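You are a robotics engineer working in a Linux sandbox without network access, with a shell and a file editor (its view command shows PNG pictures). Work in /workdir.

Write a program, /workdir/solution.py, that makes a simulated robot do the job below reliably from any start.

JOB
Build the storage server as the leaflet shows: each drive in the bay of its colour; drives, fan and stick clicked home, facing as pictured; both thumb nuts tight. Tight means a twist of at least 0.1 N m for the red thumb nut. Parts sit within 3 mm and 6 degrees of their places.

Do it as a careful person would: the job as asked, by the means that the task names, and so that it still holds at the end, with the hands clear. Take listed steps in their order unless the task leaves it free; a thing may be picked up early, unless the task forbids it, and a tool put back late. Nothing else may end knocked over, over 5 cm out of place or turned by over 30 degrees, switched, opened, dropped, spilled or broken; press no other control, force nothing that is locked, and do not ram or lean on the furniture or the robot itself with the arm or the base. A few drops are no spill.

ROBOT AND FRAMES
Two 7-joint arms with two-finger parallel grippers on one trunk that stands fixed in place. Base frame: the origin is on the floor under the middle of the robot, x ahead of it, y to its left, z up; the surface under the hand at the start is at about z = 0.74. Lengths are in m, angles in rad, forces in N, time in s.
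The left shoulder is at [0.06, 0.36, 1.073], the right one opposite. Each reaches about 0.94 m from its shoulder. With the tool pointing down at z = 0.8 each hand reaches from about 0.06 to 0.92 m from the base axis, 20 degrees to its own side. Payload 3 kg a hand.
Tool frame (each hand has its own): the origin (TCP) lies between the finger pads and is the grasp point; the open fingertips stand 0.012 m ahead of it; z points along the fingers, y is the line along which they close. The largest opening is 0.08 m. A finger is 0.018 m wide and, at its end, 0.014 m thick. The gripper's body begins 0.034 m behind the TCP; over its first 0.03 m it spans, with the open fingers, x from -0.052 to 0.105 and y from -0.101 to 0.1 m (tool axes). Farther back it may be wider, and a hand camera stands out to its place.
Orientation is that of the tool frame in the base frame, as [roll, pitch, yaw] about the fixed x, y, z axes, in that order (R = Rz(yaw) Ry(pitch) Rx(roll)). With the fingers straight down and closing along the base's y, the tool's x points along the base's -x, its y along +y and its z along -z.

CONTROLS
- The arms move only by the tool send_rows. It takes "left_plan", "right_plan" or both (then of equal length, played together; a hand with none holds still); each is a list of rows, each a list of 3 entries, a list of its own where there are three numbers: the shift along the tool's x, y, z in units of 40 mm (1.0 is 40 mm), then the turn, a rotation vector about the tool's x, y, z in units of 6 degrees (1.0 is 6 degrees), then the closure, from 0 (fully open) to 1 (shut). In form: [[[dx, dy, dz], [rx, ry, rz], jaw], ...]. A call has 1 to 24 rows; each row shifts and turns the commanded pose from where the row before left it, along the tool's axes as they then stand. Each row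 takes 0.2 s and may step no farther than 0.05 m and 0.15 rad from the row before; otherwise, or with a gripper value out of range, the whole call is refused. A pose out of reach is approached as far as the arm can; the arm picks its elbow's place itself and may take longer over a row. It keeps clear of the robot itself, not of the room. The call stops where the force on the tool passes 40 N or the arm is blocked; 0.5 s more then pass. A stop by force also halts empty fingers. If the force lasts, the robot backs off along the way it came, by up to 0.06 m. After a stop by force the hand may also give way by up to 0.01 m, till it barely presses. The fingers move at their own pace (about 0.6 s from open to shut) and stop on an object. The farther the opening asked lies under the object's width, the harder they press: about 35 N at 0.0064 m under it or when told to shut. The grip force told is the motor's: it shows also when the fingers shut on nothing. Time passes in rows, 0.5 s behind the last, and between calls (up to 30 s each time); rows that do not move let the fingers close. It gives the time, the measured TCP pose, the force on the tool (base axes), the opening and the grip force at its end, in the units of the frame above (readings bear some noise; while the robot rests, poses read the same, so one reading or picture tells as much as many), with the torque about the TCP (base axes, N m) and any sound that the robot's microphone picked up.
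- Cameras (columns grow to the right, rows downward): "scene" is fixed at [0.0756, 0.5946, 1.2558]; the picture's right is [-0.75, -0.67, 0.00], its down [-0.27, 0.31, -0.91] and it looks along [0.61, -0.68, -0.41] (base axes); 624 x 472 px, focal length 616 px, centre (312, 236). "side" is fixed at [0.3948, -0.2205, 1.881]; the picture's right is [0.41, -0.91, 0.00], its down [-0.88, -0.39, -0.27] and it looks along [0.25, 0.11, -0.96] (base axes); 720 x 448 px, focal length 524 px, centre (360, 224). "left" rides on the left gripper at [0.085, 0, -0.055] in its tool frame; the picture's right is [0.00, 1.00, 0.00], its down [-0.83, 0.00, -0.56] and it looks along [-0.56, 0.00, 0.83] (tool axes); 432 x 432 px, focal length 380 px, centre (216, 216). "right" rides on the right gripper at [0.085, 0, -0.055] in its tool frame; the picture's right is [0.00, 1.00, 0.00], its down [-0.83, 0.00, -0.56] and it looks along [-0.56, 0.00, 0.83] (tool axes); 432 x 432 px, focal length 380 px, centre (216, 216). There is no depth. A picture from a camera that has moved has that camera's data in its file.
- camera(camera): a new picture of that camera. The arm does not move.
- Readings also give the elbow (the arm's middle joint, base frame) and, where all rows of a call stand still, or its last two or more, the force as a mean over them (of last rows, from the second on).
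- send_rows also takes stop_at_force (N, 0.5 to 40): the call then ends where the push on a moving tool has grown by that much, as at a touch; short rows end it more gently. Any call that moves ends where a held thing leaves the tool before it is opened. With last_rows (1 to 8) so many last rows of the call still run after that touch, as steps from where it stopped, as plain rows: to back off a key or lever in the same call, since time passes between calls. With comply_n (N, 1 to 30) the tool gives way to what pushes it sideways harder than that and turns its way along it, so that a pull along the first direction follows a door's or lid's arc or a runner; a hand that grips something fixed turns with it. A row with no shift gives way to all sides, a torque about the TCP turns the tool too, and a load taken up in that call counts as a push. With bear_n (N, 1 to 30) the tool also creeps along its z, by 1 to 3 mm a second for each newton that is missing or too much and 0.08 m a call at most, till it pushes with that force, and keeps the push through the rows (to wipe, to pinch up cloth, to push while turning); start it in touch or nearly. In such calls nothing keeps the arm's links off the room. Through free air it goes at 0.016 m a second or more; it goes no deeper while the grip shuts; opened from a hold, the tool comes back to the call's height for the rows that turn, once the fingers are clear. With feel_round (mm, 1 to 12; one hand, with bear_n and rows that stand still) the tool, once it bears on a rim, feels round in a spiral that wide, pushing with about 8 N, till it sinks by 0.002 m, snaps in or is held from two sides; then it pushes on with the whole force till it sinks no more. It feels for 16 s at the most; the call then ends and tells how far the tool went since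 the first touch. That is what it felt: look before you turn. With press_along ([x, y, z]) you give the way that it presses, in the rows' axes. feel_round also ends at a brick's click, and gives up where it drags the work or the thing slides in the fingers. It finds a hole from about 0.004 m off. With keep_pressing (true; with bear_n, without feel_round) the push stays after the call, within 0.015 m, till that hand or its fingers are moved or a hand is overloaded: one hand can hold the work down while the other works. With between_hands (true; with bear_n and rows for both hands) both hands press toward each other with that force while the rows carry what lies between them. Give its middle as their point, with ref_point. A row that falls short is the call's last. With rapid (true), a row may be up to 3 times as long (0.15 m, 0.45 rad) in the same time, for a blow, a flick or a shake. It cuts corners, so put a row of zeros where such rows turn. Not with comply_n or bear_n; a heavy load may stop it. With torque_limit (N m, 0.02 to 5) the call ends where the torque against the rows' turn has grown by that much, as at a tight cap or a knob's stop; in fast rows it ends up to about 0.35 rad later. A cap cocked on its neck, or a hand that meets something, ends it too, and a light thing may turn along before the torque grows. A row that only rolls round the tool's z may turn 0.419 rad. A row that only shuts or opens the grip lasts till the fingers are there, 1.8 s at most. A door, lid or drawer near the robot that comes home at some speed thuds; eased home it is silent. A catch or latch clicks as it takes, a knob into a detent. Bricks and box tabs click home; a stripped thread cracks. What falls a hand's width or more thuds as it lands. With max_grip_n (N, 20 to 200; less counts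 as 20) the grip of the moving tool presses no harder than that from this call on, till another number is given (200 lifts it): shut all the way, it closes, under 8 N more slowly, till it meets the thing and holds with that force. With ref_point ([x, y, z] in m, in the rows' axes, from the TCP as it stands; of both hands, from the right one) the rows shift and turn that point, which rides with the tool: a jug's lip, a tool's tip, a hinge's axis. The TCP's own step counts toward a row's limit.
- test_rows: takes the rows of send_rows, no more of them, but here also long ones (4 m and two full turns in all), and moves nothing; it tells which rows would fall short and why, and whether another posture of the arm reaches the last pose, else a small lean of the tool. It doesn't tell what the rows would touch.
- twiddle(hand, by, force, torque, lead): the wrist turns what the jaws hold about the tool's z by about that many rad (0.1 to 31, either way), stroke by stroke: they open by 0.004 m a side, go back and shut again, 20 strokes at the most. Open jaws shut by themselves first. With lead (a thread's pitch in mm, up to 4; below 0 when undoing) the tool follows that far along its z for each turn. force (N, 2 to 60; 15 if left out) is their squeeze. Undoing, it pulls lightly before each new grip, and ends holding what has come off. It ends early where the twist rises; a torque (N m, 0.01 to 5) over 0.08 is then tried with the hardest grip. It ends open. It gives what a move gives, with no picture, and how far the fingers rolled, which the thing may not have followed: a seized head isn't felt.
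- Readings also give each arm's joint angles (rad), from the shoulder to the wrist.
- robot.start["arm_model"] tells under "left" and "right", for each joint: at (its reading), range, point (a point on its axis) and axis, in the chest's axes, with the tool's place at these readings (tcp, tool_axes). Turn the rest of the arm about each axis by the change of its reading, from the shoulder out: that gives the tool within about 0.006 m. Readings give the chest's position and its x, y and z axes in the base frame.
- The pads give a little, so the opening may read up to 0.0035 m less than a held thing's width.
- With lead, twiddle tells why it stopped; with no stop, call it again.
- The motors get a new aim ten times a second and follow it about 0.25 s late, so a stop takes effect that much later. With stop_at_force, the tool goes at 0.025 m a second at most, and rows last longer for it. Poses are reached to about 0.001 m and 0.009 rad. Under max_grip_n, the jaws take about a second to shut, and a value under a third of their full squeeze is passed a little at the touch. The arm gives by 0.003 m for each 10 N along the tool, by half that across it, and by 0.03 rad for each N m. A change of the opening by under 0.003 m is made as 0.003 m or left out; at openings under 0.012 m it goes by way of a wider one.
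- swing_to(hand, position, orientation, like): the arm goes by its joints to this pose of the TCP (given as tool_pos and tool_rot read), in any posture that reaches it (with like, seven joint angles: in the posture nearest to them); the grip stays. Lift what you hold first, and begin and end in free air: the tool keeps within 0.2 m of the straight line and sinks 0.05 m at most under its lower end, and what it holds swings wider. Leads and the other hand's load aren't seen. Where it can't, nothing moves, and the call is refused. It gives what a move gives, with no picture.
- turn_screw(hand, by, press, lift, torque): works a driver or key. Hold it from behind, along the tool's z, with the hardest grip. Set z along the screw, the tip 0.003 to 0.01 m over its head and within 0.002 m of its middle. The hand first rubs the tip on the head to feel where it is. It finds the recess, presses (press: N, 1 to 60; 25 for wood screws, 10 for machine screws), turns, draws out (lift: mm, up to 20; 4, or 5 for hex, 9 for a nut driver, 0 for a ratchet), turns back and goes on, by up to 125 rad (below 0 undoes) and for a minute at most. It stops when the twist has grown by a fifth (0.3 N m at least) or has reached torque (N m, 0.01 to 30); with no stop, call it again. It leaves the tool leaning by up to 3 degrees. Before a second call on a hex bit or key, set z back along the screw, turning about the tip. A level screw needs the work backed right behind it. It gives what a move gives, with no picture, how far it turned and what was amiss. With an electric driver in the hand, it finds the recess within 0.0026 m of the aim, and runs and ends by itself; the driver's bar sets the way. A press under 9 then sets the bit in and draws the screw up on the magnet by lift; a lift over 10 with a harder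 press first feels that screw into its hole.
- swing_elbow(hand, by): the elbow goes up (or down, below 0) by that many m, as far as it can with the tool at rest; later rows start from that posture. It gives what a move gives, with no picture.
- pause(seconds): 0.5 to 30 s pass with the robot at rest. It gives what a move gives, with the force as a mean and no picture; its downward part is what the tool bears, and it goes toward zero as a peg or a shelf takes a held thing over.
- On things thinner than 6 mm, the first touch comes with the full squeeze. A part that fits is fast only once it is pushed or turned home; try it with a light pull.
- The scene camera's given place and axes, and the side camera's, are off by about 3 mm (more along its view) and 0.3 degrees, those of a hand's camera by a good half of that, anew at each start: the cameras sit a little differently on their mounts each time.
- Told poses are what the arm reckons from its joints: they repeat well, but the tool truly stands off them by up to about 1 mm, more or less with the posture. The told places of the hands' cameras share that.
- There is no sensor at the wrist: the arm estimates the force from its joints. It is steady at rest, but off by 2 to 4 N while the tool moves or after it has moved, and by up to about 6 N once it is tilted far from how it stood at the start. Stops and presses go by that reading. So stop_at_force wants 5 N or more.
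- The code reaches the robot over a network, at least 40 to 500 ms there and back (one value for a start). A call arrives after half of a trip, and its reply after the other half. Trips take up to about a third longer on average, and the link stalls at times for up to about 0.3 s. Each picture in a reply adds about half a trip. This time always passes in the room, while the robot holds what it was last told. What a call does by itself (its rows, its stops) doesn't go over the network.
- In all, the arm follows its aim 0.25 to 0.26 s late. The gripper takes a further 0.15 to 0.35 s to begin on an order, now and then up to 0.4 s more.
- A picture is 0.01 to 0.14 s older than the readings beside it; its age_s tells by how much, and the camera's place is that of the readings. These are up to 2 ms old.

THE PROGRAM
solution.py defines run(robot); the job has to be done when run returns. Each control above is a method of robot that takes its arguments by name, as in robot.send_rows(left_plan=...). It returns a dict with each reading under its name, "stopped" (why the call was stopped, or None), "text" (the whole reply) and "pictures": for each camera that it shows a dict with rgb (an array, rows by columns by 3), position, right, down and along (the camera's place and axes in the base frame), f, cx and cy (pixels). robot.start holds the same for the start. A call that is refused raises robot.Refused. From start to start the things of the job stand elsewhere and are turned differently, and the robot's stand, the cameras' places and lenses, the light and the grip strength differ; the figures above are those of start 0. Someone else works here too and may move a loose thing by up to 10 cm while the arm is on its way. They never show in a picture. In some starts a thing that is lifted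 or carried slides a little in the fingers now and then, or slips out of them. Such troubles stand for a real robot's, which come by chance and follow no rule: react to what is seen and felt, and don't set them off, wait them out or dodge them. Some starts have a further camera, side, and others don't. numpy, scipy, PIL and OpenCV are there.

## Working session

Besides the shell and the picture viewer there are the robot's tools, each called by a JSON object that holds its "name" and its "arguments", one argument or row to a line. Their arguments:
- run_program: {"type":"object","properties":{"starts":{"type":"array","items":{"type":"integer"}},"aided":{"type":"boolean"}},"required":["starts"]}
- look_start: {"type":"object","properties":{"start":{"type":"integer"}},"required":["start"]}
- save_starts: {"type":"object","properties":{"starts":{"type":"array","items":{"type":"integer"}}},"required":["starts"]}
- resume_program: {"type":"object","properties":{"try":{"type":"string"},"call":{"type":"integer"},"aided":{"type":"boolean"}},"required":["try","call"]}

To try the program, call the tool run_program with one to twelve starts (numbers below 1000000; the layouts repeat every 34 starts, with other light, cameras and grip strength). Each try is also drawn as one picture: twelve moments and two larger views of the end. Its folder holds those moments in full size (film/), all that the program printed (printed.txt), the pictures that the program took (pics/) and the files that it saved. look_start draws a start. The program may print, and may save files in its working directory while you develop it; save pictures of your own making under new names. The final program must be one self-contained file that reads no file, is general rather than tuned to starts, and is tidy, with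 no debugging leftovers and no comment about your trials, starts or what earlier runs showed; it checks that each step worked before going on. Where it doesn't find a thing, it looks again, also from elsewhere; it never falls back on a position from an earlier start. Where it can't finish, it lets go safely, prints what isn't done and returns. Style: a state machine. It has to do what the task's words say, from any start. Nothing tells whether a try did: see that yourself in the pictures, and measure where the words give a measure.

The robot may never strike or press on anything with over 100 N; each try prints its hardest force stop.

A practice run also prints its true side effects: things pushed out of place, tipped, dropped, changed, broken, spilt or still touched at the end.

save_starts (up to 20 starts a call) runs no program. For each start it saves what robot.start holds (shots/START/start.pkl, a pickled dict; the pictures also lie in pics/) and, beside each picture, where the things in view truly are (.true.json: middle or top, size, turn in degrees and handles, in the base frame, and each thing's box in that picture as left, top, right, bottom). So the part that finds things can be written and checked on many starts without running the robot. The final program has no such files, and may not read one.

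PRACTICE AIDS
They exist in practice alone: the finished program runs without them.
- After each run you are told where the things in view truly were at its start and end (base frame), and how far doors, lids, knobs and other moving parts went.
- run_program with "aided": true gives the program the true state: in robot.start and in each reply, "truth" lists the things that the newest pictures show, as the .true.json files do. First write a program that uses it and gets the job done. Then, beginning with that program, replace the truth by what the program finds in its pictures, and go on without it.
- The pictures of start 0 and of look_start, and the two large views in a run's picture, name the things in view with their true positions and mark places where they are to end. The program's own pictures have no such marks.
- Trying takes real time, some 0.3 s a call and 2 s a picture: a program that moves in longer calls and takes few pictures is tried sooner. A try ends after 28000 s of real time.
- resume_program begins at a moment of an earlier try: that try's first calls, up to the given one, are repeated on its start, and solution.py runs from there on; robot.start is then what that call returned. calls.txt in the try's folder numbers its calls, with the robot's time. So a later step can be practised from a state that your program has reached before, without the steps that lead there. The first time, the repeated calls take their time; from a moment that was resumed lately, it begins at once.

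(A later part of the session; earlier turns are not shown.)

```bash
cd /workdir && cat src/a_geom.py src/b_arm.py
```

```text
import contextlib
import enum
import itertools
from collections import namedtuple

import cv2
import numpy as np
from scipy.spatial.transform import Rotation

MM = 0.001
DEG = np.pi / 180
UP = np.array([0.0, 0.0, 1.0])
BENCH_Z = 0.74
SIDES = ("left", "right")


# ---------------------------------------------------------------- geometry

def frame(position=(0, 0, 0), rotation=None):
    pose = np.eye(4)
    pose[:3, 3] = position
    if rotation is not None:
        pose[:3, :3] = rotation
    return pose


def shift(x=0.0, y=0.0, z=0.0):
    return frame((x, y, z))


def turn(x=0.0, y=0.0, z=0.0):
    """The pose turned by this rotation vector."""
    return frame(rotation=cv2.Rodrigues(np.array([x, y, z], float))[0])


def raised(pose, by):
    return shift(z=by) @ pose


def inverse(pose):
    return frame(-pose[:3, :3].T @ pose[:3, 3], pose[:3, :3].T)


def place(pose, points):
    return np.asarray(points) @ pose[:3, :3].T + pose[:3, 3]


def unit(vectors):
    return vectors / (np.linalg.norm(vectors, axis=-1, keepdims=True) + 1e-12)


def rotation_vector(pose):
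    return Rotation.from_matrix(pose[:3, :3]).as_rotvec()


def twist(step):
    return shift(*step[:3]) @ turn(*step[3:])


def untwist(pose):
    return np.r_[pose[:3, 3], rotation_vector(pose)]


def apart(a, b):
    """Distance and angle between two poses."""
    step = untwist(inverse(a) @ b)
    return np.linalg.norm(step[:3]), np.linalg.norm(step[3:])


def heading(pose):
    return np.arctan2(pose[1, 0], pose[0, 0])


def wrapped(angle):
    return (angle + np.pi) % (2 * np.pi) - np.pi


class Boxes:
    """Oriented boxes: centres, axes (as columns) and half sizes."""

    def __init__(self, centre=(), axes=(), half=()):
        self.centre = np.reshape(centre, (-1, 3))
        self.axes = np.reshape(axes, (-1, 3, 3))
        self.half = np.reshape(half, (-1, 3))

    @classmethod
    def spanning(cls, spans):
        """Boxes from their x, y and z spans in mm."""
        spans = np.reshape(spans, (-1, 3, 2)) * MM
        return cls(spans.mean(2), [np.eye(3)] * len(spans), np.ptp(spans, axis=2) / 2)

    @classmethod
    def joined(cls, groups):
        groups = [cls(), *groups]
        return cls(*(np.concatenate([getattr(g, key) for g in groups]) for key in ("centre", "axes", "half")))

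    def at(self, pose):
        return Boxes(place(pose, self.centre), pose[:3, :3] @ self.axes, self.half)

    def part(self, index):
        return Boxes(self.centre[index], self.axes[index], self.half[index])

    def grown(self, by):
        return Boxes(self.centre, self.axes, np.maximum(self.half + by, 0.1 * MM))

    def corners(self):
        signs = np.array(list(itertools.product((-1, 1), repeat=3)))
        return self.centre[:, None] + np.einsum("bij,bkj->bki", self.axes, signs * self.half[:, None])

    def distance(self, points):
        """Distance from each point to the nearest box."""
        local = np.einsum("bji,pbj->pbi", self.axes, np.asarray(points)[:, None] - self.centre)
        return np.linalg.norm(np.maximum(np.abs(local) - self.half, 0), axis=2).min(1, initial=1.0)

    def hit(self, eye, rays):
        """After how many of its own lengths each ray from the eye meets a box."""
        start = np.float32(np.einsum("bji,bj->ib", self.axes, eye - self.centre))[..., None]
        slope = 1 / (np.float32(self.axes.transpose(2, 0, 1)) @ np.float32(rays.T) + 1e-12)
        middle, half = -start * slope, np.float32(self.half.T)[..., None] * np.abs(slope)
        enter, leave = (middle - half).max(0), (middle + half).min(0)
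        return np.where((enter < leave) & (leave > 0), enter, np.inf).min(0, initial=np.inf)

    def gap(self, other):
        """A lower bound of the distance to other boxes, by separating axes; below 0 they overlap."""
        offset = other.centre[None] - self.centre[:, None]
        radii = np.linalg.norm(self.half, axis=1)[:, None] + np.linalg.norm(other.half, axis=1)
        i, j = np.nonzero(np.linalg.norm(offset, axis=2) - radii < 0.05)
        if not len(i):
            return 0.05
        a, b = self.axes[i].transpose(0, 2, 1), other.axes[j].transpose(0, 2, 1)
        crossed = np.cross(a[:, :, None], b[:, None]).reshape(-1, 9, 3)
        ways = unit(np.concatenate([a, b, crossed, offset[i, j, None]], axis=1))
        reach = (np.abs(ways @ self.axes[i]) @ self.half[i, :, None]
                 + np.abs(ways @ other.axes[j]) @ other.half[j, :, None])
        gaps = (np.abs(ways @ offset[i, j, :, None]) - reach)[..., 0]
        gaps[np.linalg.norm(ways, axis=2) < 0.5] = -1
        return min(0.05, gaps.max(1).min())


def lowest(boxes):
    return boxes.corners()[..., 2].min()


# ---------------------------------------------------------------- the arms

class Trouble(Exception):
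    """A step did not work out."""


DOWN = turn(y=np.pi)
CAMERA = shift(0.085, 0, -0.055) @ frame(rotation=np.transpose([[0, 1, 0], [-0.8267, 0, -0.5627], [-0.5627, 0, 0.8267]]))
FULL_OPENING = 0.08
FINGERTIP = 0.012
OUT_OF_REACH = "out of reach"


def finger_boxes(opening):
    inner = opening / 2 / MM
    steps = ((9.3, 14.5, -6, 12), (9.5, 17.3, -9, -6), (10, 19.7, -13, -9), (10, 22.6, -18, -13), (10.5, 26.5, -34, -18))
    return Boxes.spanning([[(-half, half), (sign * inner, sign * (inner + thick)), (back, front)]
                           for sign in (-1, 1) for half, thick, back, front in steps])


PALM = Boxes.spanning([[(-22, 22), (-103, 103), (-50, -34)], [(-31, 31), (-103, 103), (-110, -50)],
                       [(-52, -30), (-16, 16), (-83, -45)], [(78, 108), (-16, 16), (-85, -48)],
                       [(30, 90), (-16, 16), (-100, -68)], [(-44, 44), (-44, 44), (-290, -110)]])


def rod(start, end, radius):
    along = unit(end - start)
    across = unit(np.cross(along, UP + 1e-3))
    axes = np.transpose([along, across, np.cross(along, across)])
    return Boxes((start + end) / 2, axes, [np.linalg.norm(end - start) / 2 + radius, radius, radius])


class Chain:
    """Kinematics of one arm, for many poses at once."""

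    def __init__(self, model, chest, side):
        self.rest = np.array(model["at"])
        self.low, self.high = np.transpose(model["range"]) + [[0.08], [-0.08]]
        self.low[3] = 0.75
        self.points = place(chest, model["point"])
        self.axes = unit(np.array(model["axis"])) @ chest[:3, :3].T
        self.tool = chest @ frame(model["tcp"], Rotation.from_matrix(np.transpose(model["tool_axes"])).as_matrix())
        self.sign = 1 if side == "right" else -1

    def forward(self, joints):
        """Tool poses, joint points and joint axes."""
        moved = np.tile(np.eye(4), (len(joints), 1, 1))
        points, axes = [], []
        for point, axis, angle in zip(self.points, self.axes, (joints - self.rest).T):
            points.append(moved[:, :3, :3] @ point + moved[:, :3, 3])
            axes.append(moved[:, :3, :3] @ axis)
            step = np.tile(np.eye(4), (len(joints), 1, 1))
            step[:, :3, :3] = Rotation.from_rotvec(angle[:, None] * axis).as_matrix()
            step[:, :3, 3] = point - step[:, :3, :3] @ point
            moved = moved @ step
        return moved @ self.tool, np.stack(points, 1), np.stack(axes, 1)

    def bearing(self, pose):
        wrist = place(pose, [0, 0, -0.207]) - self.points[0]
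        return np.arctan2(wrist[1], wrist[0])

    def split(self, pose):
        """Position, lean from straight down, and spin counted within the last joint's range."""
        axis = np.cross(-UP, pose[:3, 2])
        lean = unit(axis) * np.arctan2(np.linalg.norm(axis), -pose[2, 2])
        middle = self.bearing(pose) + self.sign * np.pi / 4
        spin = middle + wrapped(heading(turn(*-lean) @ pose @ DOWN) - middle)
        return np.r_[pose[:3, 3], lean[:2], spin]

    def between(self, start, goal, step):
        """Poses from start to goal, turning the way round that the wrist can."""
        a, b = self.split(start), self.split(goal)
        angle = np.linalg.norm(b[3:5] - a[3:5]) + abs(b[5] - a[5])
        count = int(max(np.linalg.norm(b[:3] - a[:3]) / step, angle / min(3.5 * step, 0.14))) + 1
        return [shift(*c[:3]) @ turn(*c[3:5]) @ turn(z=c[5]) @ DOWN for c in np.linspace(a, b, count + 1)[1:]]

    def solve(self, poses):
        """Joint angles with the elbow up, and a strain that is infinite for poses out of reach."""
        goals = np.array(poses)
        bearing = np.array([self.bearing(pose) for pose in poses])
        spin = np.array([self.split(pose)[5] for pose in poses])
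        joints = np.tile([0, 0.4, 0, 1.6, 0, 1.0, 0], (len(goals), 1))
        joints[:, 0], joints[:, 6] = self.sign * bearing, self.sign * (bearing - spin)
        for gain in [0.3] * 14 + [0.0] * 6:
            joints = np.clip(joints, self.low, self.high)
            tools, points, axes = self.forward(joints)
            error = np.c_[goals[:, :3, 3] - tools[:, :3, 3],
                          0.2 * Rotation.from_matrix(goals[:, :3, :3] @ tools[:, :3, :3].transpose(0, 2, 1)).as_rotvec()]
            slope = np.concatenate([np.cross(axes, tools[:, None, :3, 3] - points), 0.2 * axes], axis=2)
            pull = -gain * joints * [0, 0, 1, 0, 0.3, 0, 0]
            rest = error - np.einsum("njk,nj->nk", slope, pull)
            solved = np.linalg.solve(slope.transpose(0, 2, 1) @ slope + 2e-4 * np.eye(6), rest[..., None])
            joints = joints + np.clip(pull + (slope @ solved)[..., 0], -0.4, 0.4)
        room = np.minimum(joints - self.low, self.high - joints)
        strain = np.exp(-np.maximum(room, 0) / 0.25).sum(1)
        return joints, np.where(np.linalg.norm(error, axis=1) < 1.5 * MM, strain, np.inf)

    def links(self, joints):
        """Boxes round the upper arm, forearm and wrist, for each set of joint angles."""
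        tools, points, _ = self.forward(joints)
        return [Boxes.joined([rod(p[1], p[3], 0.065), rod(p[3], p[4], 0.055), rod(p[4], place(tool, [0, 0, -0.207]), 0.045)])
                for tool, p in zip(tools, points)]

    def wrist_gaps(self, joints, obstacles):
        """How far the wrist and the fork on its inner side stay from the obstacles."""
        _, points, axes = self.forward(joints)
        inward, back = self.sign * axes[:, 5], unit(points[:, 3] - points[:, 4])
        balls = ((-0.01, 0, 0.052), (0.04, 0, 0.052), (0.085, 0, 0.046), (0.08, 0.07, 0.046), (0.06, 0.13, 0.05), (0.01, 0.19, 0.06))
        return np.min([obstacles.distance(points[:, 4] + aside * inward + behind * back) - radius for aside, behind, radius in balls], 0)


class Link:
    """The robot and its newest readings."""

    def __init__(self, robot):
        self.robot = robot
        self.readings = dict(robot.start)
        self.clicked = False

    def call(self, control, **arguments):
        try:
            reply = getattr(self.robot, control)(**arguments)
        except self.robot.Refused as refusal:
            raise Trouble(f"{control} was refused: {refusal}") from refusal
        self.readings.update(reply)
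        self.clicked |= "snap" in reply["text"]
        return reply


class Arm:
    """One arm: its readings, its room in space and its plain moves."""

    def __init__(self, link, side):
        self.link, self.side = link, side
        start = link.readings
        chest = frame(start["chest position"], np.transpose(start["chest axes"]))
        self.chain = Chain(start["arm_model"][side], chest, side)
        self.opening = min(self.gap, FULL_OPENING)
        self.camera_offset = None
        self.exact = None
        self.width = 0.0

    def reading(self, name):
        return np.array(self.link.readings[f"{self.side}_{name}"], float)

    @property
    def pose(self):
        """The tool's pose: as the newest picture tells it, which is the finer measure, until the arm moves."""
        if self.exact is not None:
            return self.exact
        return frame(self.reading("tool_pos"), Rotation.from_euler("xyz", self.reading("tool_rot")).as_matrix())

    @property
    def gap(self):
        return float(self.reading("finger_gap"))

    @property
    def empty(self):
        """Whether the jaws have shut farther than the thing that they held would let them."""
        return self.gap < max(self.width - 4 * MM, 0.4 * self.width)

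    @property
    def wandered(self):
        """How far the upper arm has rolled away from the posture with the elbow up, for which paths are planned."""
        return abs(self.reading("joint angles")[2] - self.chain.solve([self.pose])[0][0, 2])

    def hand(self, opening=None):
        """Boxes round the hand, in the tool frame."""
        return Boxes.joined([PALM, finger_boxes(self.gap if opening is None else opening)])

    def body(self):
        return Boxes.joined([self.hand().at(self.pose), *self.chain.links(self.reading("joint angles")[None])])

    def send(self, steps, **options):
        """Sends steps given in the tool frame, and returns the reply."""
        closure = float(np.clip(1 - self.opening / FULL_OPENING, 0, 1))
        rows = [[(step[:3] / 0.04).tolist(), (step[3:] / (6 * DEG)).tolist(), closure] for step in map(untwist, steps)]
        self.exact = None
        return self.link.call("send_rows", **{f"{self.side}_plan": rows}, **options)

    def follow(self, poses, **options):
        """Runs through the poses, and returns why it was stopped, if it was."""
        steps = [inverse(a) @ b for a, b in zip([self.pose, *poses], poses)]
        for first in range(0, len(steps), 24):
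            stopped = self.send(steps[first:first + 24], **options)["stopped"]
            if stopped:
                return stopped
            if apart(self.pose, poses[:first + 24][-1])[0] > 0.02:
                return OUT_OF_REACH
        return None

    def creep(self, corners, force):
        """Goes slowly from corner to corner, and stops where the push grows by this force."""
        corners = [self.pose, *corners]
        return self.follow([pose for a, b in zip(corners, corners[1:]) for pose in self.chain.between(a, b, 2 * MM) + [b]], stop_at_force=force)

    def straighten(self):
        """Swings into the posture with the elbow up. The hand must be in free air."""
        position, orientation, like = self.reading("tool_pos"), self.reading("tool_rot"), self.chain.solve([self.pose])[0][0]
        self.exact = None
        self.link.call("swing_to", hand=self.side, position=position.tolist(), orientation=orientation.tolist(), like=like.tolist())

    def set_opening(self, opening, **options):
        self.opening = opening
        return self.send([np.eye(4)] * 2, **options)
```

```bash
cd /workdir && cat src/e_world.py
```

```text
# ---------------------------------------------------------------- how the things lie and are held

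def loose(width):
    """The least opening that frees a thing of this width."""
    return min(max(width + 4 * MM, 13 * MM), FULL_OPENING)


class Grip:
    """The tool's pose in a thing's frame, with the width between the jaws.

    To reach farther the hand may come rolled; the thing then swings into line as it is lifted."""

    def __init__(self, pose, width, cost=0.0, roll=0.0):
        self.pose, self.width, self.cost, self.roll = pose, width, cost, roll
        self.approach = pose @ turn(x=roll)
        self.snug = width > FULL_OPENING - MM
        self.straight = pose[2, 2] < -np.cos(4 * DEG)
        self.release = loose(width + 0.03 * abs(roll)) if width else 0.0


def pinches(points, closing, approach, width, tilts, cost=0.0, rolls=(0,)):
    """Grips at points in mm. They close along one direction and come along another, tilted about the first."""
    grips = []
    for point, tilt, roll, sign in itertools.product(points, tilts, rolls, (1, -1)):
        y = sign * np.array(closing, float)
        z = place(turn(*np.multiply(closing, tilt * DEG)), approach)
        grips.append(Grip(frame(np.multiply(point, MM), np.transpose([np.cross(y, z), y, z])), width * MM, cost + abs(tilt) / 40, roll * DEG))
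    return grips


def lying(shape, up):
    """The pose at the base's axis in which the thing rests on the bench with this direction of its own upward."""
    side = np.cross(up, UP)
    tipped = turn(*(side * np.pi / 2 if side.any() else [np.pi * (up[2] < 0), 0, 0]))
    corners = shape.solid.at(tipped).corners().reshape(-1, 3)
    middle = (corners.min(0) + corners.max(0)) / 2
    return shift(-middle[0], -middle[1], BENCH_Z - corners[:, 2].min()) @ tipped


X, Y = np.eye(3)[:2]
PLATE = 4 * MM
FACING = -90 * DEG
HALF_TURN = [np.eye(4), turn(z=np.pi)]
ANY_TURN = [turn(z=k * 15 * DEG) for k in range(24)]
FAN_TURNS = [shift(z=0.04) @ turn(x=k * np.pi / 2) @ shift(z=-0.04) for k in range(4)]
NUT_FLIP = shift(z=0.015) @ turn(x=np.pi)
TILTS = (0, 15, -15, 30, -30, 45, -45)


class Thing:
    """A thing on the bench. Its pose is kept relative to its carrier: a hand, the chassis or nothing."""

    def __init__(self, name, shape, rests=(), yaws=(), alike=(np.eye(4),), grips=(), turns=(np.eye(4),), presses=(),
                 sure=0.6, stands=True, small=False):
        self.name, self.shape, self.yaws, self.alike = name, shape, yaws, alike
        self.presses, self.sure, self.stands, self.small = presses, sure, stands, small
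        self.rests = [lying(shape, up) for up in rests]
        self.upright = lying(shape, UP)
        self.grips = [Grip(spin @ grip.pose, grip.width, grip.cost, grip.roll) for grip in grips if self.takes(grip) for spin in turns]
        self.carrier, self.local, self.origin, self.play = None, turn(z=FACING), None, 1.0
        self.lost, self.fallen = True, False

    def takes(self, grip):
        """Whether the hand is clear of the thing itself in this grip."""
        solid = self.shape.solid.at(inverse(grip.approach))
        return PALM.gap(solid) > 3 * MM and finger_boxes(max(grip.release, grip.width + 4 * MM)).gap(solid) > MM

    @property
    def pose(self):
        return self.local if self.carrier is None else self.carrier.pose @ self.local

    @property
    def solid(self):
        return self.shape.solid.at(self.pose)

    def put(self, pose, carrier=None):
        self.carrier, self.lost = carrier, False
        self.local = pose if carrier is None else inverse(carrier.pose) @ pose


def make_fixtures():
    quarters = FACING + np.arange(4) * np.pi / 2
    return [Thing("bench", bench_shape(), yaws=FACING + np.arange(-6, 6.1, 0.5) * DEG),
            Thing("leaflet", leaflet_shape(), yaws=FACING + np.arange(-25, 26) * DEG, sure=0.4),
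            Thing("rack", rack_shape(), yaws=quarters, sure=0.55),
            Thing("panel rack", panel_rack_shape(), yaws=quarters[:2], alike=HALF_TURN)]


def make_chassis():
    bays = [grip for x in BAYS.values() for z, tilts in ((58, [0]), (60, TILTS[1:3]), (61, TILTS[3:5]))
            for grip in pinches([(x, 0, z)], Y, -UP, 77.2, tilts, abs(x) / 60)]
    chassis = Thing("chassis", chassis_shape(), [UP], grips=bays, sure=0.55)
    chassis.grips += pinches([(FAN_X + 14.4, y, 45) for y in (-28, 28)], X, -UP, 3, TILTS[1:5])
    return chassis


def make_drive(colour):
    flat = [grip for side in (1, -1) for x, tilts in ((6.5, [0]), (8.5, TILTS[1:3]), (9.5, TILTS[3:5]))
            for grip in pinches([(side * x, 0, 32)], Y, -side * X, 70, tilts)]
    edgewise = [grip for side in (1, -1) for grip in pinches([(0, side * 25, 32)], X, -side * Y, 15, TILTS[:5])]
    return Thing(f"{colour} drive", drive_shape(colour), [UP, X, -X, Y, -Y], sure=0.52,
                 grips=pinches([(0, 0, 86)], Y, -UP, 70, TILTS) + flat + edgewise,
                 presses=pinches([(0, 0, 112)], Y, -UP, 0, TILTS[:5]))


def make_fan():
    edges = [grip for side in (1, -1) for x, tilts in ((10.5, [0]), (12, TILTS[1:3]), (14, TILTS[3:5]))
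             for z in (40, 31, 49)[:3 if any(tilts) else 1] for grip in pinches([(side * x, 0, z)], Y, -side * X, 80, tilts, abs(z - 40) / 20)]
    deep = pinches([(0, 0, 68)], X, -UP, 25, TILTS[:3]) + pinches([(0, 0, 74)], X, -UP, 25, [0], 0.5)
    shallow = [grip for y in (26, -26) for z, tilts in ((84, [0]), (86, TILTS[1:3])) for grip in pinches([(0, y, z)], X, -UP, 25, tilts, 0.3)]
    return Thing("fan", fan_shape(), [X, UP, -X], alike=FAN_TURNS, sure=0.65,
                 grips=edges + deep + shallow, turns=FAN_TURNS,
                 presses=pinches([(0, 0, 92)], Y, -UP, 0, [0]) + pinches([(0, 0, 95)], X, -UP, 0, TILTS[1:5]))


def make_filter():
    return Thing("dust filter", filter_shape(), [UP, X], alike=HALF_TURN, sure=0.45, stands=False,
                 grips=pinches([(0, 24, 90), (0, -24, 90)], X, -UP, 6, TILTS),
                 presses=pinches([(0, 0, 108)], X, -UP, 0, [0]) + pinches([(0, 0, 108)], Y, -UP, 0, [0]))


def make_panel():
    return Thing("side panel", panel_shape(), [Y], alike=HALF_TURN, sure=0.3, stands=False,
                 grips=pinches([(72, 0, 96), (-72, 0, 96)], Y, -UP, 3, TILTS[:5]),
                 presses=pinches([(0, 0, 114)], Y, -UP, 0, [0]))


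def make_lid():
    tilts = (*TILTS[:5], 38, -38)
    return Thing("lid", lid_shape(), [UP], yaws=np.arange(0, 180, 3) * DEG, alike=HALF_TURN, sure=0.55,
                 grips=pinches([(0, 0, 22)], Y, -UP, 16, tilts) + pinches([(22, 0, 22), (-22, 0, 22)], Y, -UP, 16, tilts, 1)
                 + pinches([(x, 0, 26) for x in (-22, 0, 22)], Y, -UP, 16, tilts, 3, rolls=(14, -14)))


def make_nut():
    upright = [grip for z, tilt in ((13.5, 0), (15.7, 15), (16.2, 23), (16.7, 30), (16.7, 36))
               for grip in pinches([(0, 0, z)], Y, -UP, 17.6, {tilt, -tilt})]
    slanted = [grip for side in (1, -1) for z, tilts in ((15.7, (45, 63)), (7.5, [90]), (-0.7, (135, 153)))
               for grip in pinches([(side * 7.6, 0, z)], Y, -UP, 17.6, np.multiply(side, tilts), 1.5)]
    return Thing("thumb nut", nut_shape(), [UP, X, -UP], alike=ANY_TURN, sure=0.65, small=True,
                 grips=upright + slanted, turns=ANY_TURN[:12])


def make_stick():
    flat = [grip for side in (1, -1) for grip in pinches([(0, side * 11.6, 35)], X, -UP, 18, (-side * 45, -side * 50), 1)]
    return Thing("boot stick", stick_shape(), [UP, Y, X], alike=HALF_TURN, sure=0.25, stands=False, small=True,
                 grips=pinches([(0, 0, 35)], X, -UP, 18, (0, 15, -15, 33, -33, 45, -45)) + flat,
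                 presses=pinches([(0, 1, 57)], X, -UP, 0, [33]) + pinches([(0, -1, 57)], X, -UP, 0, [-33]))


# ---------------------------------------------------------------- what is known of the bench

class World:
    """Both arms and all things, kept up to date from the hands' cameras."""

    def __init__(self, link):
        self.link = link
        self.arms = [Arm(link, side) for side in SIDES]
        self.bench, self.leaflet, self.rack, self.panel_rack = self.fixtures = make_fixtures()
        self.chassis, self.fan, self.filter, self.lid, self.stick = make_chassis(), make_fan(), make_filter(), make_lid(), make_stick()
        self.drives = [make_drive(colour) for colour in BAYS]
        self.panels, self.nuts = [make_panel(), make_panel()], [make_nut(), make_nut()]
        self.things = [self.bench, self.leaflet, self.chassis, self.lid, self.panel_rack, *self.drives, self.filter, self.stick,
                       self.rack, *self.panels, self.fan, *self.nuts]
        self.before_nuts = [*self.drives, self.fan, self.filter, *self.panels, self.lid]

    def other(self, arm):
        return self.arms[arm is self.arms[0]]

    def load(self, arm):
        return next((thing for thing in self.things if thing.carrier is arm), None)

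    def known(self, without):
        return [thing for thing in self.things if not thing.lost and thing not in without]

    def solids(self, *without):
        return Boxes.joined(thing.solid for thing in self.known(without))

    def opaques(self, *without):
        beyond = [] if self.bench.lost or self.bench in without else [BEYOND_BENCH.at(self.bench.pose)]
        return Boxes.joined(beyond + [thing.shape.opaque.at(thing.pose) for thing in self.known(without)])

    def picture(self, arm):
        picture = self.link.call("camera", camera=arm.side)["pictures"][arm.side]
        arm.exact = camera_pose(picture) @ inverse(CAMERA)
        if arm.camera_offset is None:
            fingers = View(picture, CAMERA, Boxes())
            found, _ = fit(finger_shape(arm.gap), np.eye(4), [fingers], Boxes(), CAMERA, [1.5 * MM, 1.5 * MM, 3 * MM] + [0.01 * DEG] * 3)
            arm.camera_offset = shift(*-found[:3, 3])
        blockers = Boxes.joined([finger_boxes(arm.gap).grown(MM).at(arm.pose), self.other(arm).body()])
        return View(picture, arm.pose @ arm.camera_offset @ CAMERA, blockers)

    def guesses(self, thing, views, depths):
        """Groups of poses at which to look for the thing. The first is where it is expected."""
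        expected = [thing.pose] if not thing.lost else [thing.origin] if thing.fallen else []
        yield [self.supported(thing, pose) for pose in expected]
        taken = Boxes.joined(rival.solid for rival in self.known([thing, *self.fixtures])).grown(4 * MM)

        def vacant(poses):
            return [pose for pose in poses if taken.distance([thing.shape.middle(pose)[:3, 3]])[0] > 0]

        if thing in self.panels and not self.panel_rack.lost:
            yield vacant(self.panel_slots())
        levels = [0] + [top - BENCH_Z for _, top in self.plates(thing) if thing.fallen and top > BENCH_Z + 0.01]
        for level, rest in itertools.product(levels, thing.rests if thing.shape.colour != "any" else ()):
            poses = colour_guesses(thing.shape, raised(rest, level), views, taken, depths)
            poses = vacant(self.supported(thing, pose) for pose in poses if abs(self.footing(thing, pose)) < 7 * MM)
            for spin in ANY_TURN[::2] if thing in self.nuts and abs(rest[2, 2]) < 0.5 else ANY_TURN[:1]:
                yield [thing.shape.middle(pose) @ spin @ inverse(thing.shape.middle(pose)) @ pose for pose in poses]
        if len(thing.yaws):
            yield vacant(outline_guesses(thing.shape, thing.yaws, views, depths))

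    def panel_slots(self):
        return [self.panel_rack.pose @ shift(0, y * MM, PLATE) for y in PANEL_SLOTS]

    def plates(self, thing):
        """The flat parts on which this thing could lie, each with the height of its top."""
        bases = [base for base in self.known([thing]) if base in (self.rack, self.panel_rack, self.chassis, self.lid)]
        plates = [base.solid.part(0) for base in bases if thing not in (*self.fixtures, self.chassis)]
        return [(plate, plate.centre[0, 2] + plate.half[0, 2]) for plate in plates]

    def footing(self, thing, pose):
        """How far the thing has to rise to rest on the bench or on the plates under it."""
        corners = thing.shape.solid.at(pose).corners().reshape(-1, 3)
        feet = corners + (corners.mean(0) - corners) * [0.3, 0.3, 0]
        floor = np.full(len(feet), BENCH_Z + PLATE * (self.rack.lost and thing in (*self.drives, self.filter, self.stick)))
        for plate, top in self.plates(thing):
            over = (plate.distance(feet * [1, 1, 0] + plate.centre * UP) == 0) & (feet[:, 2] > top - 7 * MM)
            floor = np.maximum(floor, top * over)
        return (floor - feet[:, 2]).max()

    def supported(self, thing, pose, views=()):
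        """The pose, set on what is under it if it is nearly there: along the line of sight, or else upright."""
        if thing is self.bench:
            return raised(pose, BENCH_Z - pose[2, 3])
        rise = self.footing(thing, pose)
        way = unit(views[0].eye - thing.shape.middle(pose)[:3, 3]) if len(views) == 1 else UP
        return shift(*rise * way / max(way[2], 0.5)) @ pose if abs(rise) < 7 * MM else pose

    def locate(self, thing, views):
        """Finds the thing in the pictures, where it was or anywhere else. Returns whether it did.

        The first good match counts, or the best of all for a nut or a thing that has fallen."""
        if thing in self.panels and not thing.lost and self.chassis.solid.gap(thing.solid) < 0:
            return True
        others = self.opaques(thing)
        depths = [view.open_depth(others) for view in views]
        pose, mark = None, thing.sure
        for rank, guesses in enumerate(self.guesses(thing, views, depths)):
            match = best_fit(thing.shape, guesses, views, others, depths, rank == 0, thing.fallen)
            if match[1] > mark and (pose is None or thing.fallen or apart(match[0], pose)[0] < 0.025):
                pose, mark = match[0], match[1] + 0.03 * (rank == 0)
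            if pose is not None and not thing.fallen and thing not in self.nuts:
                break
        if pose is None:
            thing.lost = True
            return False
        if thing is not self.chassis:
            pose = self.supported(thing, pose, views)
        if thing in self.panels and not self.panel_rack.lost:
            self.refine(self.panel_rack, views)
            pose = next((slot for slot in self.panel_slots() if apart(slot, pose)[0] < 0.025), pose)
        if thing in self.nuts:
            ends = sorted((pose, pose @ NUT_FLIP), key=lambda end: end[:3, 2] @ thing.pose[:3, 2] < -0.5)
            pose = max(ends, key=lambda end: hole_match(end, views, others))
            pose = pose @ turn(z=heading(inverse(pose) @ thing.pose))
        likes = sorted((pose @ spin for spin in thing.alike), key=lambda like: apart(like, thing.pose)[1])
        thing.put(max(likes, key=lambda like: blade_match(like, views, others)) if thing is self.fan else likes[0])
        return True

    def refine(self, thing, views, distance=1.5 * MM):
        """Corrects a resting thing's pose by a little. Returns the share of its edges that were found."""
        shape = thing.shape
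        pose, share = fit(shape, self.supported(thing, thing.pose), views, self.opaques(thing), shape.middle(thing.pose), shape.doubt(distance))
        thing.put(pose if thing is self.chassis else self.supported(thing, pose, views))
        return share

    def gauge(self, thing, views):
        """Measures how a thing sits in the hand, as it was gripped or slid. Returns the share of its edges that were found."""
        arm, others = thing.carrier, self.opaques(thing)
        if all(others.hit(view.eye, thing.pose[None, :3, 3] - view.eye)[0] < 1 for view in views):
            return 0.0
        plays = [thing.play * np.array([1.2 * MM, 0.1 * MM, 0.4 * DEG + min(thing.shape.lean, DEG)]), (6 * MM, 6 * MM, 8 * DEG)]
        if thing in self.panels:
            plays = [(1e-5, 1e-5, 1e-5)] * 2
        firm, slid = (fit(thing.shape, thing.pose, views, others, arm.pose, [x, 0.3 * MM, z, 0.3 * DEG, swivel, 0.4 * DEG]) for x, z, swivel in plays)
        pose, share = slid if slid[1] > max(firm[1] + 0.1, thing.sure) else firm
        thing.put(pose, arm)
        thing.play = 0.25
        return share
```

```bash
cd /workdir && cat src/f_plan.py
```

```text
# ---------------------------------------------------------------- planning

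SAFE_Z = BENCH_Z + 0.175
LIFT = 12 * MM
Hold = namedtuple("Hold", "cost arm grip")
Route = namedtuple("Route", "cost top corners")
Carry = namedtuple("Carry", "cost first second meeting goal final", defaults=[False])


def above(pose, boxes, height=SAFE_Z):
    """The pose, lifted until the boxes that ride with it are above this height."""
    return raised(pose, max(height - lowest(boxes.at(pose)), 0))


def joining(arm, corners):
    """Poses that lead the arm from corner to corner."""
    return [pose for a, b in zip(corners, corners[1:]) if max(apart(a, b)) > 1e-4 for pose in arm.chain.between(a, b, 0.03)]


def held(thing):
    """The hold that a hand has on the thing."""
    return Hold(0.0, thing.carrier, Grip(inverse(thing.local), thing.carrier.width))


def cheapest(choices):
    return sorted(choices, key=lambda choice: choice.cost)


class Planner:
    """Chooses hands, grips, places and paths that are in reach and touch nothing."""

    def __init__(self, world):
        self.world = world
        self.meetings = {}

    def riding(self, arm):
        """Boxes round the hand and its load, in the tool frame."""
        load = self.world.load(arm)
        return Boxes.joined([arm.hand(), *([load.shape.solid.at(load.local)] if load else [])])

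    def room(self, arm, poses):
        """The least gap that the arm leaves on its way through these poses; below 0 if it can't go there."""
        joints, strain = arm.chain.solve(poses)
        if not np.isfinite(strain).all():
            return -1.0
        world, riding = self.world, self.riding(arm)
        obstacles = Boxes.joined([world.solids(world.load(arm)), world.other(arm).body()])
        return min(Boxes.joined([riding.at(pose), links]).gap(obstacles) for pose, links in zip(poses, arm.chain.links(joints)))

    def route(self, arm, goal):
        """Poses that lead to the goal over the tops of the things."""
        riding, routes = self.riding(arm), []
        for height, pull in ((0, 0), (0.04, 0), (0.04, 0.08), (0.12, 0.08), (0.12, 0.2)):
            ends = [above(end, riding, SAFE_Z + height) for end in (arm.pose, goal)]
            ends = [shift(*pull * unit((arm.chain.points[0] - end[:3, 3]) * [1, 1, 0])) @ end for end in ends]
            poses = joining(arm, [arm.pose, *ends, goal])
            routes.append((self.room(arm, poses or [goal]), poses))
            if routes[-1][0] > 15 * MM:
                break
        gap, poses = max(routes, key=lambda route: route[0])
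        if gap < 3 * MM:
            raise Trouble(f"the {arm.side} hand has no free way")
        return poses

    def low_routes(self, thing, hold, start, goal):
        """Ways for the tool that are no higher than the things on them demand: straight, or at last along the bench. The lowest first."""
        chain, obstacles, routes = hold.arm.chain, self.world.solids(thing), []
        riding = Boxes.joined([hold.arm.hand(hold.grip.width), thing.shape.solid.at(inverse(hold.grip.pose))])

        def climb(line, height):
            for pose in line:
                while height < SAFE_Z + 0.1 and riding.at(raised(pose, height)).gap(obstacles) < 5 * MM:
                    height += 4 * MM
                yield height

        along = self.world.bench.pose[:3, 0]
        for part in (0, 0.5, 0.75, 1, 1.3):
            via = shift(*part * along * (along @ (start - goal)[:3, 3])) @ goal
            line = [raised(pose, -pose[2, 3]) for pose in (start, *chain.between(start, via, 0.015), *chain.between(via, goal, 0.015))]
            heights = np.minimum(list(climb(line, start[2, 3]))[1:], list(climb(line[::-1], goal[2, 3]))[:0:-1])
            corners = [raised(end, height) for *ends, height in zip(line, line[1:], heights) for end in ends]
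            routes.append(Route((heights - heights.min() + 3 * MM).sum(), heights.max(), [start, *corners, goal]))
        return cheapest(routes)

    def low_route(self, arm, goal):
        """The poses of the lowest way to the goal that the loaded arm can take, if there is one."""
        load = self.world.load(arm)
        routes = (joining(arm, route.corners) for route in self.low_routes(load, held(load), arm.pose, goal))
        return next((poses for poses in routes if poses and self.room(arm, poses) > 2 * MM), None)

    def climb(self, thing, carry):
        """How much higher than the least lift the thing has to go on this carry."""
        start, goal = (raised(pose @ carry.first.grip.pose, LIFT) for pose in (thing.pose, carry.goal))
        return self.low_routes(thing, carry.first, start, goal)[0].top - goal[2, 3]

    def holds(self, thing, pose, holds, keep_out=Boxes(), gone=()):
        """Those holds that work on the thing at this pose, coming from above, with their costs added."""
        obstacles, usable = Boxes.joined([self.world.solids(thing, *gone), keep_out]), []
        for arm in self.world.arms:
            own = [hold for hold in holds if hold.arm is arm and (pose @ hold.grip.approach)[2, 2] < -0.6]
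            if not own:
                continue
            tools = [pose @ hold.grip.approach for hold in own]
            over = SAFE_Z - lowest(thing.shape.solid.at(pose))
            joints, strains = arm.chain.solve(tools + [raised(tool, over) for tool in tools])
            wrists = arm.chain.wrist_gaps(joints[:len(own)], obstacles)
            for hold, tool, wrist, strain in zip(own, tools, wrists, strains.reshape(2, -1).max(0) + 4 * np.exp(-wrists / 0.012)):
                if np.isfinite(strain) and wrist > 0:
                    hand = arm.hand(hold.grip.release).at(tool)
                    gap = Boxes.joined(hand.at(shift(z=z)) for z in (0, 0.02, 0.045, 0.07, 0.1, 0.13)).gap(obstacles)
                    if gap > (-1.5 if thing.fallen else 0.5) * MM:
                        usable.append(hold._replace(cost=hold.cost + strain + np.exp(-gap / (4 * MM)) + 3 * max(-tool[2, 0], 0)))
        return cheapest(usable)

    def every_hold(self, grips):
        return [Hold(grip.cost, arm, grip) for arm in self.world.arms for grip in grips]

    def grasps(self, thing):
        return self.holds(thing, thing.pose, self.every_hold(thing.grips))

    def meeting(self, thing, giver, taker):
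        """A pose of the thing in the air at which one hand can take it from the other, if there is one."""
        a, b = giver.grip.pose, taker.grip.pose
        if a[:3, 2] @ b[:3, 2] > 0.7:
            return None
        taking = Boxes.joined(taker.arm.hand(taker.grip.width + 12 * MM).at(b @ shift(z=-back)) for back in (0, 0.03, 0.06))
        if taking.gap(giver.arm.hand(giver.grip.release).at(a)) < 4 * MM:
            return None
        down, across = unit(a[:3, 2] + b[:3, 2]), unit(a[:3, 2] - b[:3, 2]) * giver.arm.chain.sign
        level = frame(rotation=[np.cross(down, across), across, -down]) @ shift(*-(a[:3, 3] + b[:3, 3]) / 2)
        poses = [shift(x, 0, SAFE_Z + 0.13) @ turn(z=yaw * DEG) @ turn(y=pitch * DEG) @ level
                 for x in (0.5, 0.6) for yaw in (0, 25, -25) for pitch in (0, -20, 20)]
        (joints_a, strain_a), (joints_b, strain_b) = (hold.arm.chain.solve([pose @ hold.grip.pose for pose in poses]) for hold in (giver, taker))
        strain = strain_a + strain_b + 4 * np.maximum(0.6 - np.minimum(joints_a, joints_b)[:, 5], 0)
        best = np.argmin(strain)
        if strain[best] < 1.5:
            if giver.arm.chain.links(joints_a[[best]])[0].gap(taker.arm.chain.links(joints_b[[best]])[0]) > 0.03:
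                return poses[best]
        return None

    def ends(self, thing, goals, holds, fits=None):
        """Those holds that work at one of the goals, each with its goal."""
        holds = [hold for hold in holds if not hold.grip.snug and not hold.grip.roll and (fits is None or fits(hold.grip))]
        return [(hold, goal) for goal in goals for hold in self.holds(thing, goal, holds)]

    def handover(self, thing, givers, ends):
        """The cheapest carry from one of the givers to one of the ends by way of the other hand."""
        pairs = [Carry(giver.cost + taker.cost + 1, giver, taker, None, goal)
                 for giver in givers for taker, goal in ends if giver.arm is not taker.arm]
        for carry in cheapest(pairs):
            key = carry.first.arm, carry.first.grip, carry.second.grip
            if key not in self.meetings:
                self.meetings[key] = self.meeting(thing, carry.first, carry.second)
            if self.meetings[key] is not None:
                return carry._replace(meeting=self.meetings[key])
        return None

    def direct(self, thing, starts, goals, fits=None):
        """The cheapest carry from one of these holds to one of the goals in the same grip."""
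        aligned = {Grip(start.grip.pose, start.grip.width): start for start in starts}
        ends = self.ends(thing, goals, [start._replace(grip=grip) for grip, start in aligned.items()], fits)
        carries = [Carry(hold.cost + 0.3 * apart(thing.pose, goal)[1], aligned[hold.grip], None, None, goal) for hold, goal in ends]
        return next(iter(cheapest(carries)), None)

    def carry(self, thing, starts, goals, fits, keep_out):
        """The best way to a goal, or else to a free place on the bench from which the thing can go on. None if there is none."""
        every = self.every_hold(thing.grips)
        if all(start.grip.snug for start in starts):
            return self.unwedging(thing, starts, every)
        starts = [start for start in starts if not start.grip.snug]
        ends = self.ends(thing, goals, every, fits)

        def finish(holds):
            return self.direct(thing, holds, goals, fits) or self.handover(thing, holds, ends)

        carry = goals and finish(starts)
        if carry:
            return carry._replace(final=True)
        if thing in self.world.nuts:
            upright = any(start.grip.pose[2, 2] < -0.75 for start in starts) or thing.pose[2, 2] > 0.9
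            return (self.parking if upright else self.righting)(thing, starts, keep_out)
        tipped = [spin for spin in thing.alike if spin[2, 2] < 0.5]
        for spins, passed in itertools.product(([np.eye(4)], tipped) if thing.stands else (), (False, True)):
            carries = []
            for spot in itertools.islice(self.free_spots(thing, keep_out), 24):
                for yaw, spin in itertools.product(FACING + np.arange(4) * np.pi / 2, spins):
                    pose = shift(*spot[:2]) @ turn(z=yaw) @ thing.upright @ spin
                    there = self.handover(thing, starts, self.ends(thing, [pose], every)) if passed else self.direct(thing, starts, [pose])
                    onward = there and self.holds(thing, pose, every, keep_out.grown(0.02))
                    onward = onward and (finish(onward) if goals else onward[0])
                    if onward:
                        carries.append(there._replace(cost=there.cost + onward.cost))
                if len(carries) > 5:
                    break
            if carries:
                return cheapest(carries)[0]
        return None

    def parking(self, nut, starts, keep_out):
        """Carries an upright nut, low if it can, to a place from which it can be taken straight up when its turn comes."""
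        every, carries, best = self.every_hold(nut.grips), {}, None
        straight = [hold for hold in every if hold.grip.straight]
        for index, spot in enumerate(itertools.islice(self.free_spots(nut, keep_out), 30)):
            pose = shift(*spot[:2]) @ nut.upright
            onward = self.holds(nut, pose, straight, keep_out.grown(0.02), self.world.before_nuts)
            for end, start in itertools.product(self.holds(nut, pose, every) if onward else (), starts):
                if end.arm is start.arm and np.abs(end.grip.pose[2, :3] - start.grip.pose[2, :3]).max() < 0.1:
                    goal = pose @ turn(z=heading(end.grip.pose @ inverse(start.grip.pose)))
                    way = np.linalg.norm(spot - nut.pose[:3, 3]) + 0.3 * abs(wrapped(heading(goal) - heading(nut.pose)))
                    kind = index, end.arm, round(end.grip.pose[2, 0], 1)
                    carry = Carry(start.cost + end.cost + onward[0].cost + 2 * way, start, None, None, goal)
                    carries[kind] = cheapest([carry, carries.get(kind, carry)])[0]
            if len(carries) > 120:
                break
        for carry in cheapest(carries.values()):
            if best is None or carry.cost < best.cost:
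                carry = carry._replace(cost=carry.cost + 100 * self.climb(nut, carry))
                best = cheapest([carry, best or carry])[0]
        return best

    def righting(self, nut, starts, keep_out):
        """Sets a fallen nut down with the hand leaning the other way, so that it tips upright or, from its head, onto its side."""
        trials = [(start, turn(y=tilt * DEG) @ DOWN @ inverse(start.grip.pose)) for start in starts for tilt in (-27, -15, 0, 27, 45, 51)]
        spots = list(itertools.islice(self.free_spots(nut, keep_out), 5))
        for start, pose in sorted(trials, key=lambda trial: 0.01 * trial[0].cost - trial[1][2, 2]):
            hand = start.arm.hand(start.grip.release).at(pose @ start.grip.pose)
            height = BENCH_Z - min(lowest(nut.shape.solid.at(pose)), lowest(hand) - MM)
            for spot in spots if pose[2, 2] > 0.85 or abs(pose[2, 2]) < 0.4 else ():
                carry = self.direct(nut, [start], [shift(*spot[:2], height) @ turn(z=yaw * DEG) @ pose for yaw in range(0, 360, 30)])
                if carry:
                    return carry
        return None

    def unwedging(self, thing, starts, holds):
        """A snug grip can't let go by itself: the other hand takes the thing out of it with a deep grip, best from its top."""
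        deep = [hold._replace(cost=hold.cost + hold.grip.pose[2, 2]) for hold in holds
                if not hold.grip.snug and thing.shape.solid.distance([hold.grip.pose[:3, 3]])[0] == 0]
        return self.handover(thing, starts, [(hold, None) for hold in deep])

    def haul(self, thing, workable):
        """A hold with the shut fingertips on the thing's top, and the shortest free shift to where it can be taken."""
        world, solid = self.world, thing.solid
        obstacles = world.solids(thing, world.bench)
        top = inverse(thing.pose) @ shift(*thing.shape.middle(thing.pose)[:2, 3], solid.corners()[..., 2].max())
        tips = [Grip(top @ turn(z=yaw * DEG) @ turn(y=tilt * DEG) @ DOWN @ shift(z=-FINGERTIP - 9 * MM * np.tan(tilt * DEG)), 0, tilt / 40)
                for yaw in range(0, 360, 30) for tilt in (0, 12, 22, 32)]
        tips = self.holds(thing, thing.pose, self.every_hold(tips)) if solid.gap(obstacles) > -3 * MM else []
        for distance, angle in itertools.product(np.arange(0.04, 0.25, 0.04), np.arange(0, 360, 30) * DEG) if tips else ():
            way = distance * np.array([np.cos(angle), np.sin(angle), 0])
            goal = shift(*way) @ thing.pose
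            swept = Boxes.joined(solid.at(shift(*way * part)) for part in np.linspace(0.2, 1, 9))
            if swept.gap(obstacles) > min(solid.gap(obstacles) - MM, 8 * MM) and world.bench.solid.distance(solid.at(shift(*way)).corners().reshape(-1, 3) * [1, 1, 0] + 0.72 * UP).max() == 0:
                holds = self.holds(thing, goal, self.holds(thing, shift(*way / 2) @ thing.pose, tips))
                if holds and workable(self.holds(thing, goal, self.every_hold(thing.grips))):
                    return holds[0], way
        raise Trouble(f"no way to take the {thing.name}")

    def stranded(self, server):
        """The loose nuts that no hand could well reach past the finished server."""
        return [nut for nut in self.world.nuts if nut.carrier is None
                and not self.holds(nut, nut.pose, self.every_hold(nut.grips), server.grown(0.02), self.world.before_nuts)]

    def free_spots(self, thing, keep_out):
        """Places on the bench with room round them, the near and roomy ones first."""
        world = self.world
        radius = np.linalg.norm(thing.shape.solid.at(thing.upright).corners()[..., :2], axis=2).max()
        margin = min(radius, 0.03)
        width = BENCH_HALF_WIDTH * MM - radius - 0.03
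        grid = itertools.product(np.arange(-width, width, 0.02), np.arange(radius + margin, 0.36, 0.02), [2 * MM])
        spots = place(world.bench.pose, list(grid))
        room = Boxes.joined([world.solids(thing, world.bench), keep_out.grown(0.02)]).distance(spots) - radius
        spots, room = spots[room > margin / 2], room[room > margin / 2]
        way = np.linalg.norm(spots - thing.pose[:3, 3], axis=1)
        spots = spots[np.argsort(way - 4 * np.minimum(room, 2 * margin) + 2 * np.maximum(spots[:, 0] - 0.72, 0))]
        while len(spots):
            yield spots[0]
            spots = spots[np.linalg.norm(spots - spots[0], axis=1) > 0.06]

    def stand(self):
        """Where the chassis is worked on: facing the robot, at the bench's near edge, midway between the racks."""
        world = self.world
        ends = np.sort([[pick(place(inverse(world.bench.pose), rack.solid.corners())[..., 0]) for pick in (np.min, np.max)]
                        for rack in (world.rack, world.panel_rack)], axis=None)
        return world.bench.pose @ shift(ends[1:3].mean(), 0.105)

    def slide_paths(self):
        """Ways to slide the chassis to its stand, as poses."""
        start, stand = self.world.chassis.pose, self.stand()
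        a, b = np.r_[start[:2, 3], heading(start)], np.r_[stand[:2, 3], 0]
        short = wrapped(heading(stand) - a[2])
        for angle in [short] + [short - np.sign(short) * 2 * np.pi] * int(abs(short) > 2.5):
            b[2] = a[2] + angle
            spots = [a[:2]] + [b[:2] + (x, y) for x in (0, 0.03, 0.06, 0.09) for y in (0, -0.015, 0.015)]
            for corners in [[a, b]] + [[a, np.r_[spot, a[2]], np.r_[spot, b[2]], b] for spot in spots]:
                steps = [step for p, q in zip(corners, corners[1:])
                         for step in np.linspace(p, q, int(np.linalg.norm((q - p) * [1, 1, 0.15]) / 0.008) + 2)[1:]]
                yield [start] + [shift(x, y, start[2, 3]) @ turn(z=yaw) for x, y, yaw in steps]

    def slide_path(self):
        """The way with the least in it: its poses, the loose things to move aside, and the room it sweeps."""
        world, ways = self.world, []
        for poses in self.slide_paths():
            swept = Boxes.joined(CHASSIS_BASE.at(pose) for pose in poses)
            blockers, cost = [], 0.002 * len(poses)
            for thing in world.known([world.bench, world.chassis]):
                gap = swept.gap(thing.solid)
                crowded = thing in (world.fan, *world.nuts) and CHASSIS_BASE.at(poses[-1]).gap(thing.solid) < 0.025
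                if thing.carrier is None and (crowded or gap < min(8 * MM, CHASSIS_BASE.at(poses[0]).gap(thing.solid) - 2 * MM)):
                    blockers.append(thing)
                    cost += 1 if thing in world.nuts else 3 if thing in (world.fan, world.lid) else 100
                cost += 0.2 * np.exp(-max(gap, 0) / 0.01)
            ways.append((cost, poses, blockers, swept))
        cost, *way = min(ways, key=lambda way: way[0])
        if cost > 100:
            raise Trouble("the chassis has no free way to its stand")
        return way

    def slide_hold(self, poses):
        """The hold that takes the chassis farthest along its way, and the poses that far."""
        chassis, tries = self.world.chassis, []
        obstacles = self.world.solids(chassis)
        for hold in self.holds(chassis, poses[0], self.every_hold(chassis.grips)):
            chain, hand = hold.arm.chain, hold.arm.hand(FULL_OPENING)
            tools = [pose @ hold.grip.pose for pose in poses]
            strain = chain.solve(tools)[1]
            strain[1:][np.abs(np.diff([chain.split(tool)[5] for tool in tools])) > 1] = np.inf
            count = len(list(itertools.takewhile(lambda k: strain[k] < 1.6 and hand.at(tools[k]).gap(obstacles) > 4 * MM, range(len(tools)))))
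            if count > 1:
                tries.append((-min(count, 8) if hold.grip.width < 0.01 else -count, hold.cost + strain[:count].max(), hold))
        if not tries:
            raise Trouble("the chassis is out of reach")
        count, _, hold = min(tries, key=lambda entry: (entry[2].grip.width < 0.01, *entry[:2]))
        return hold, poses[:-count]

    def entry(self, thing, goal):
        """How far over the goal the thing is still clear of everything."""
        obstacles = self.world.solids(thing)
        lifts = np.arange(0, 0.18, 2 * MM)
        return next((lift for lift in lifts if thing.shape.solid.at(raised(goal, lift)).gap(obstacles) > 4 * MM), lifts[-1])
```

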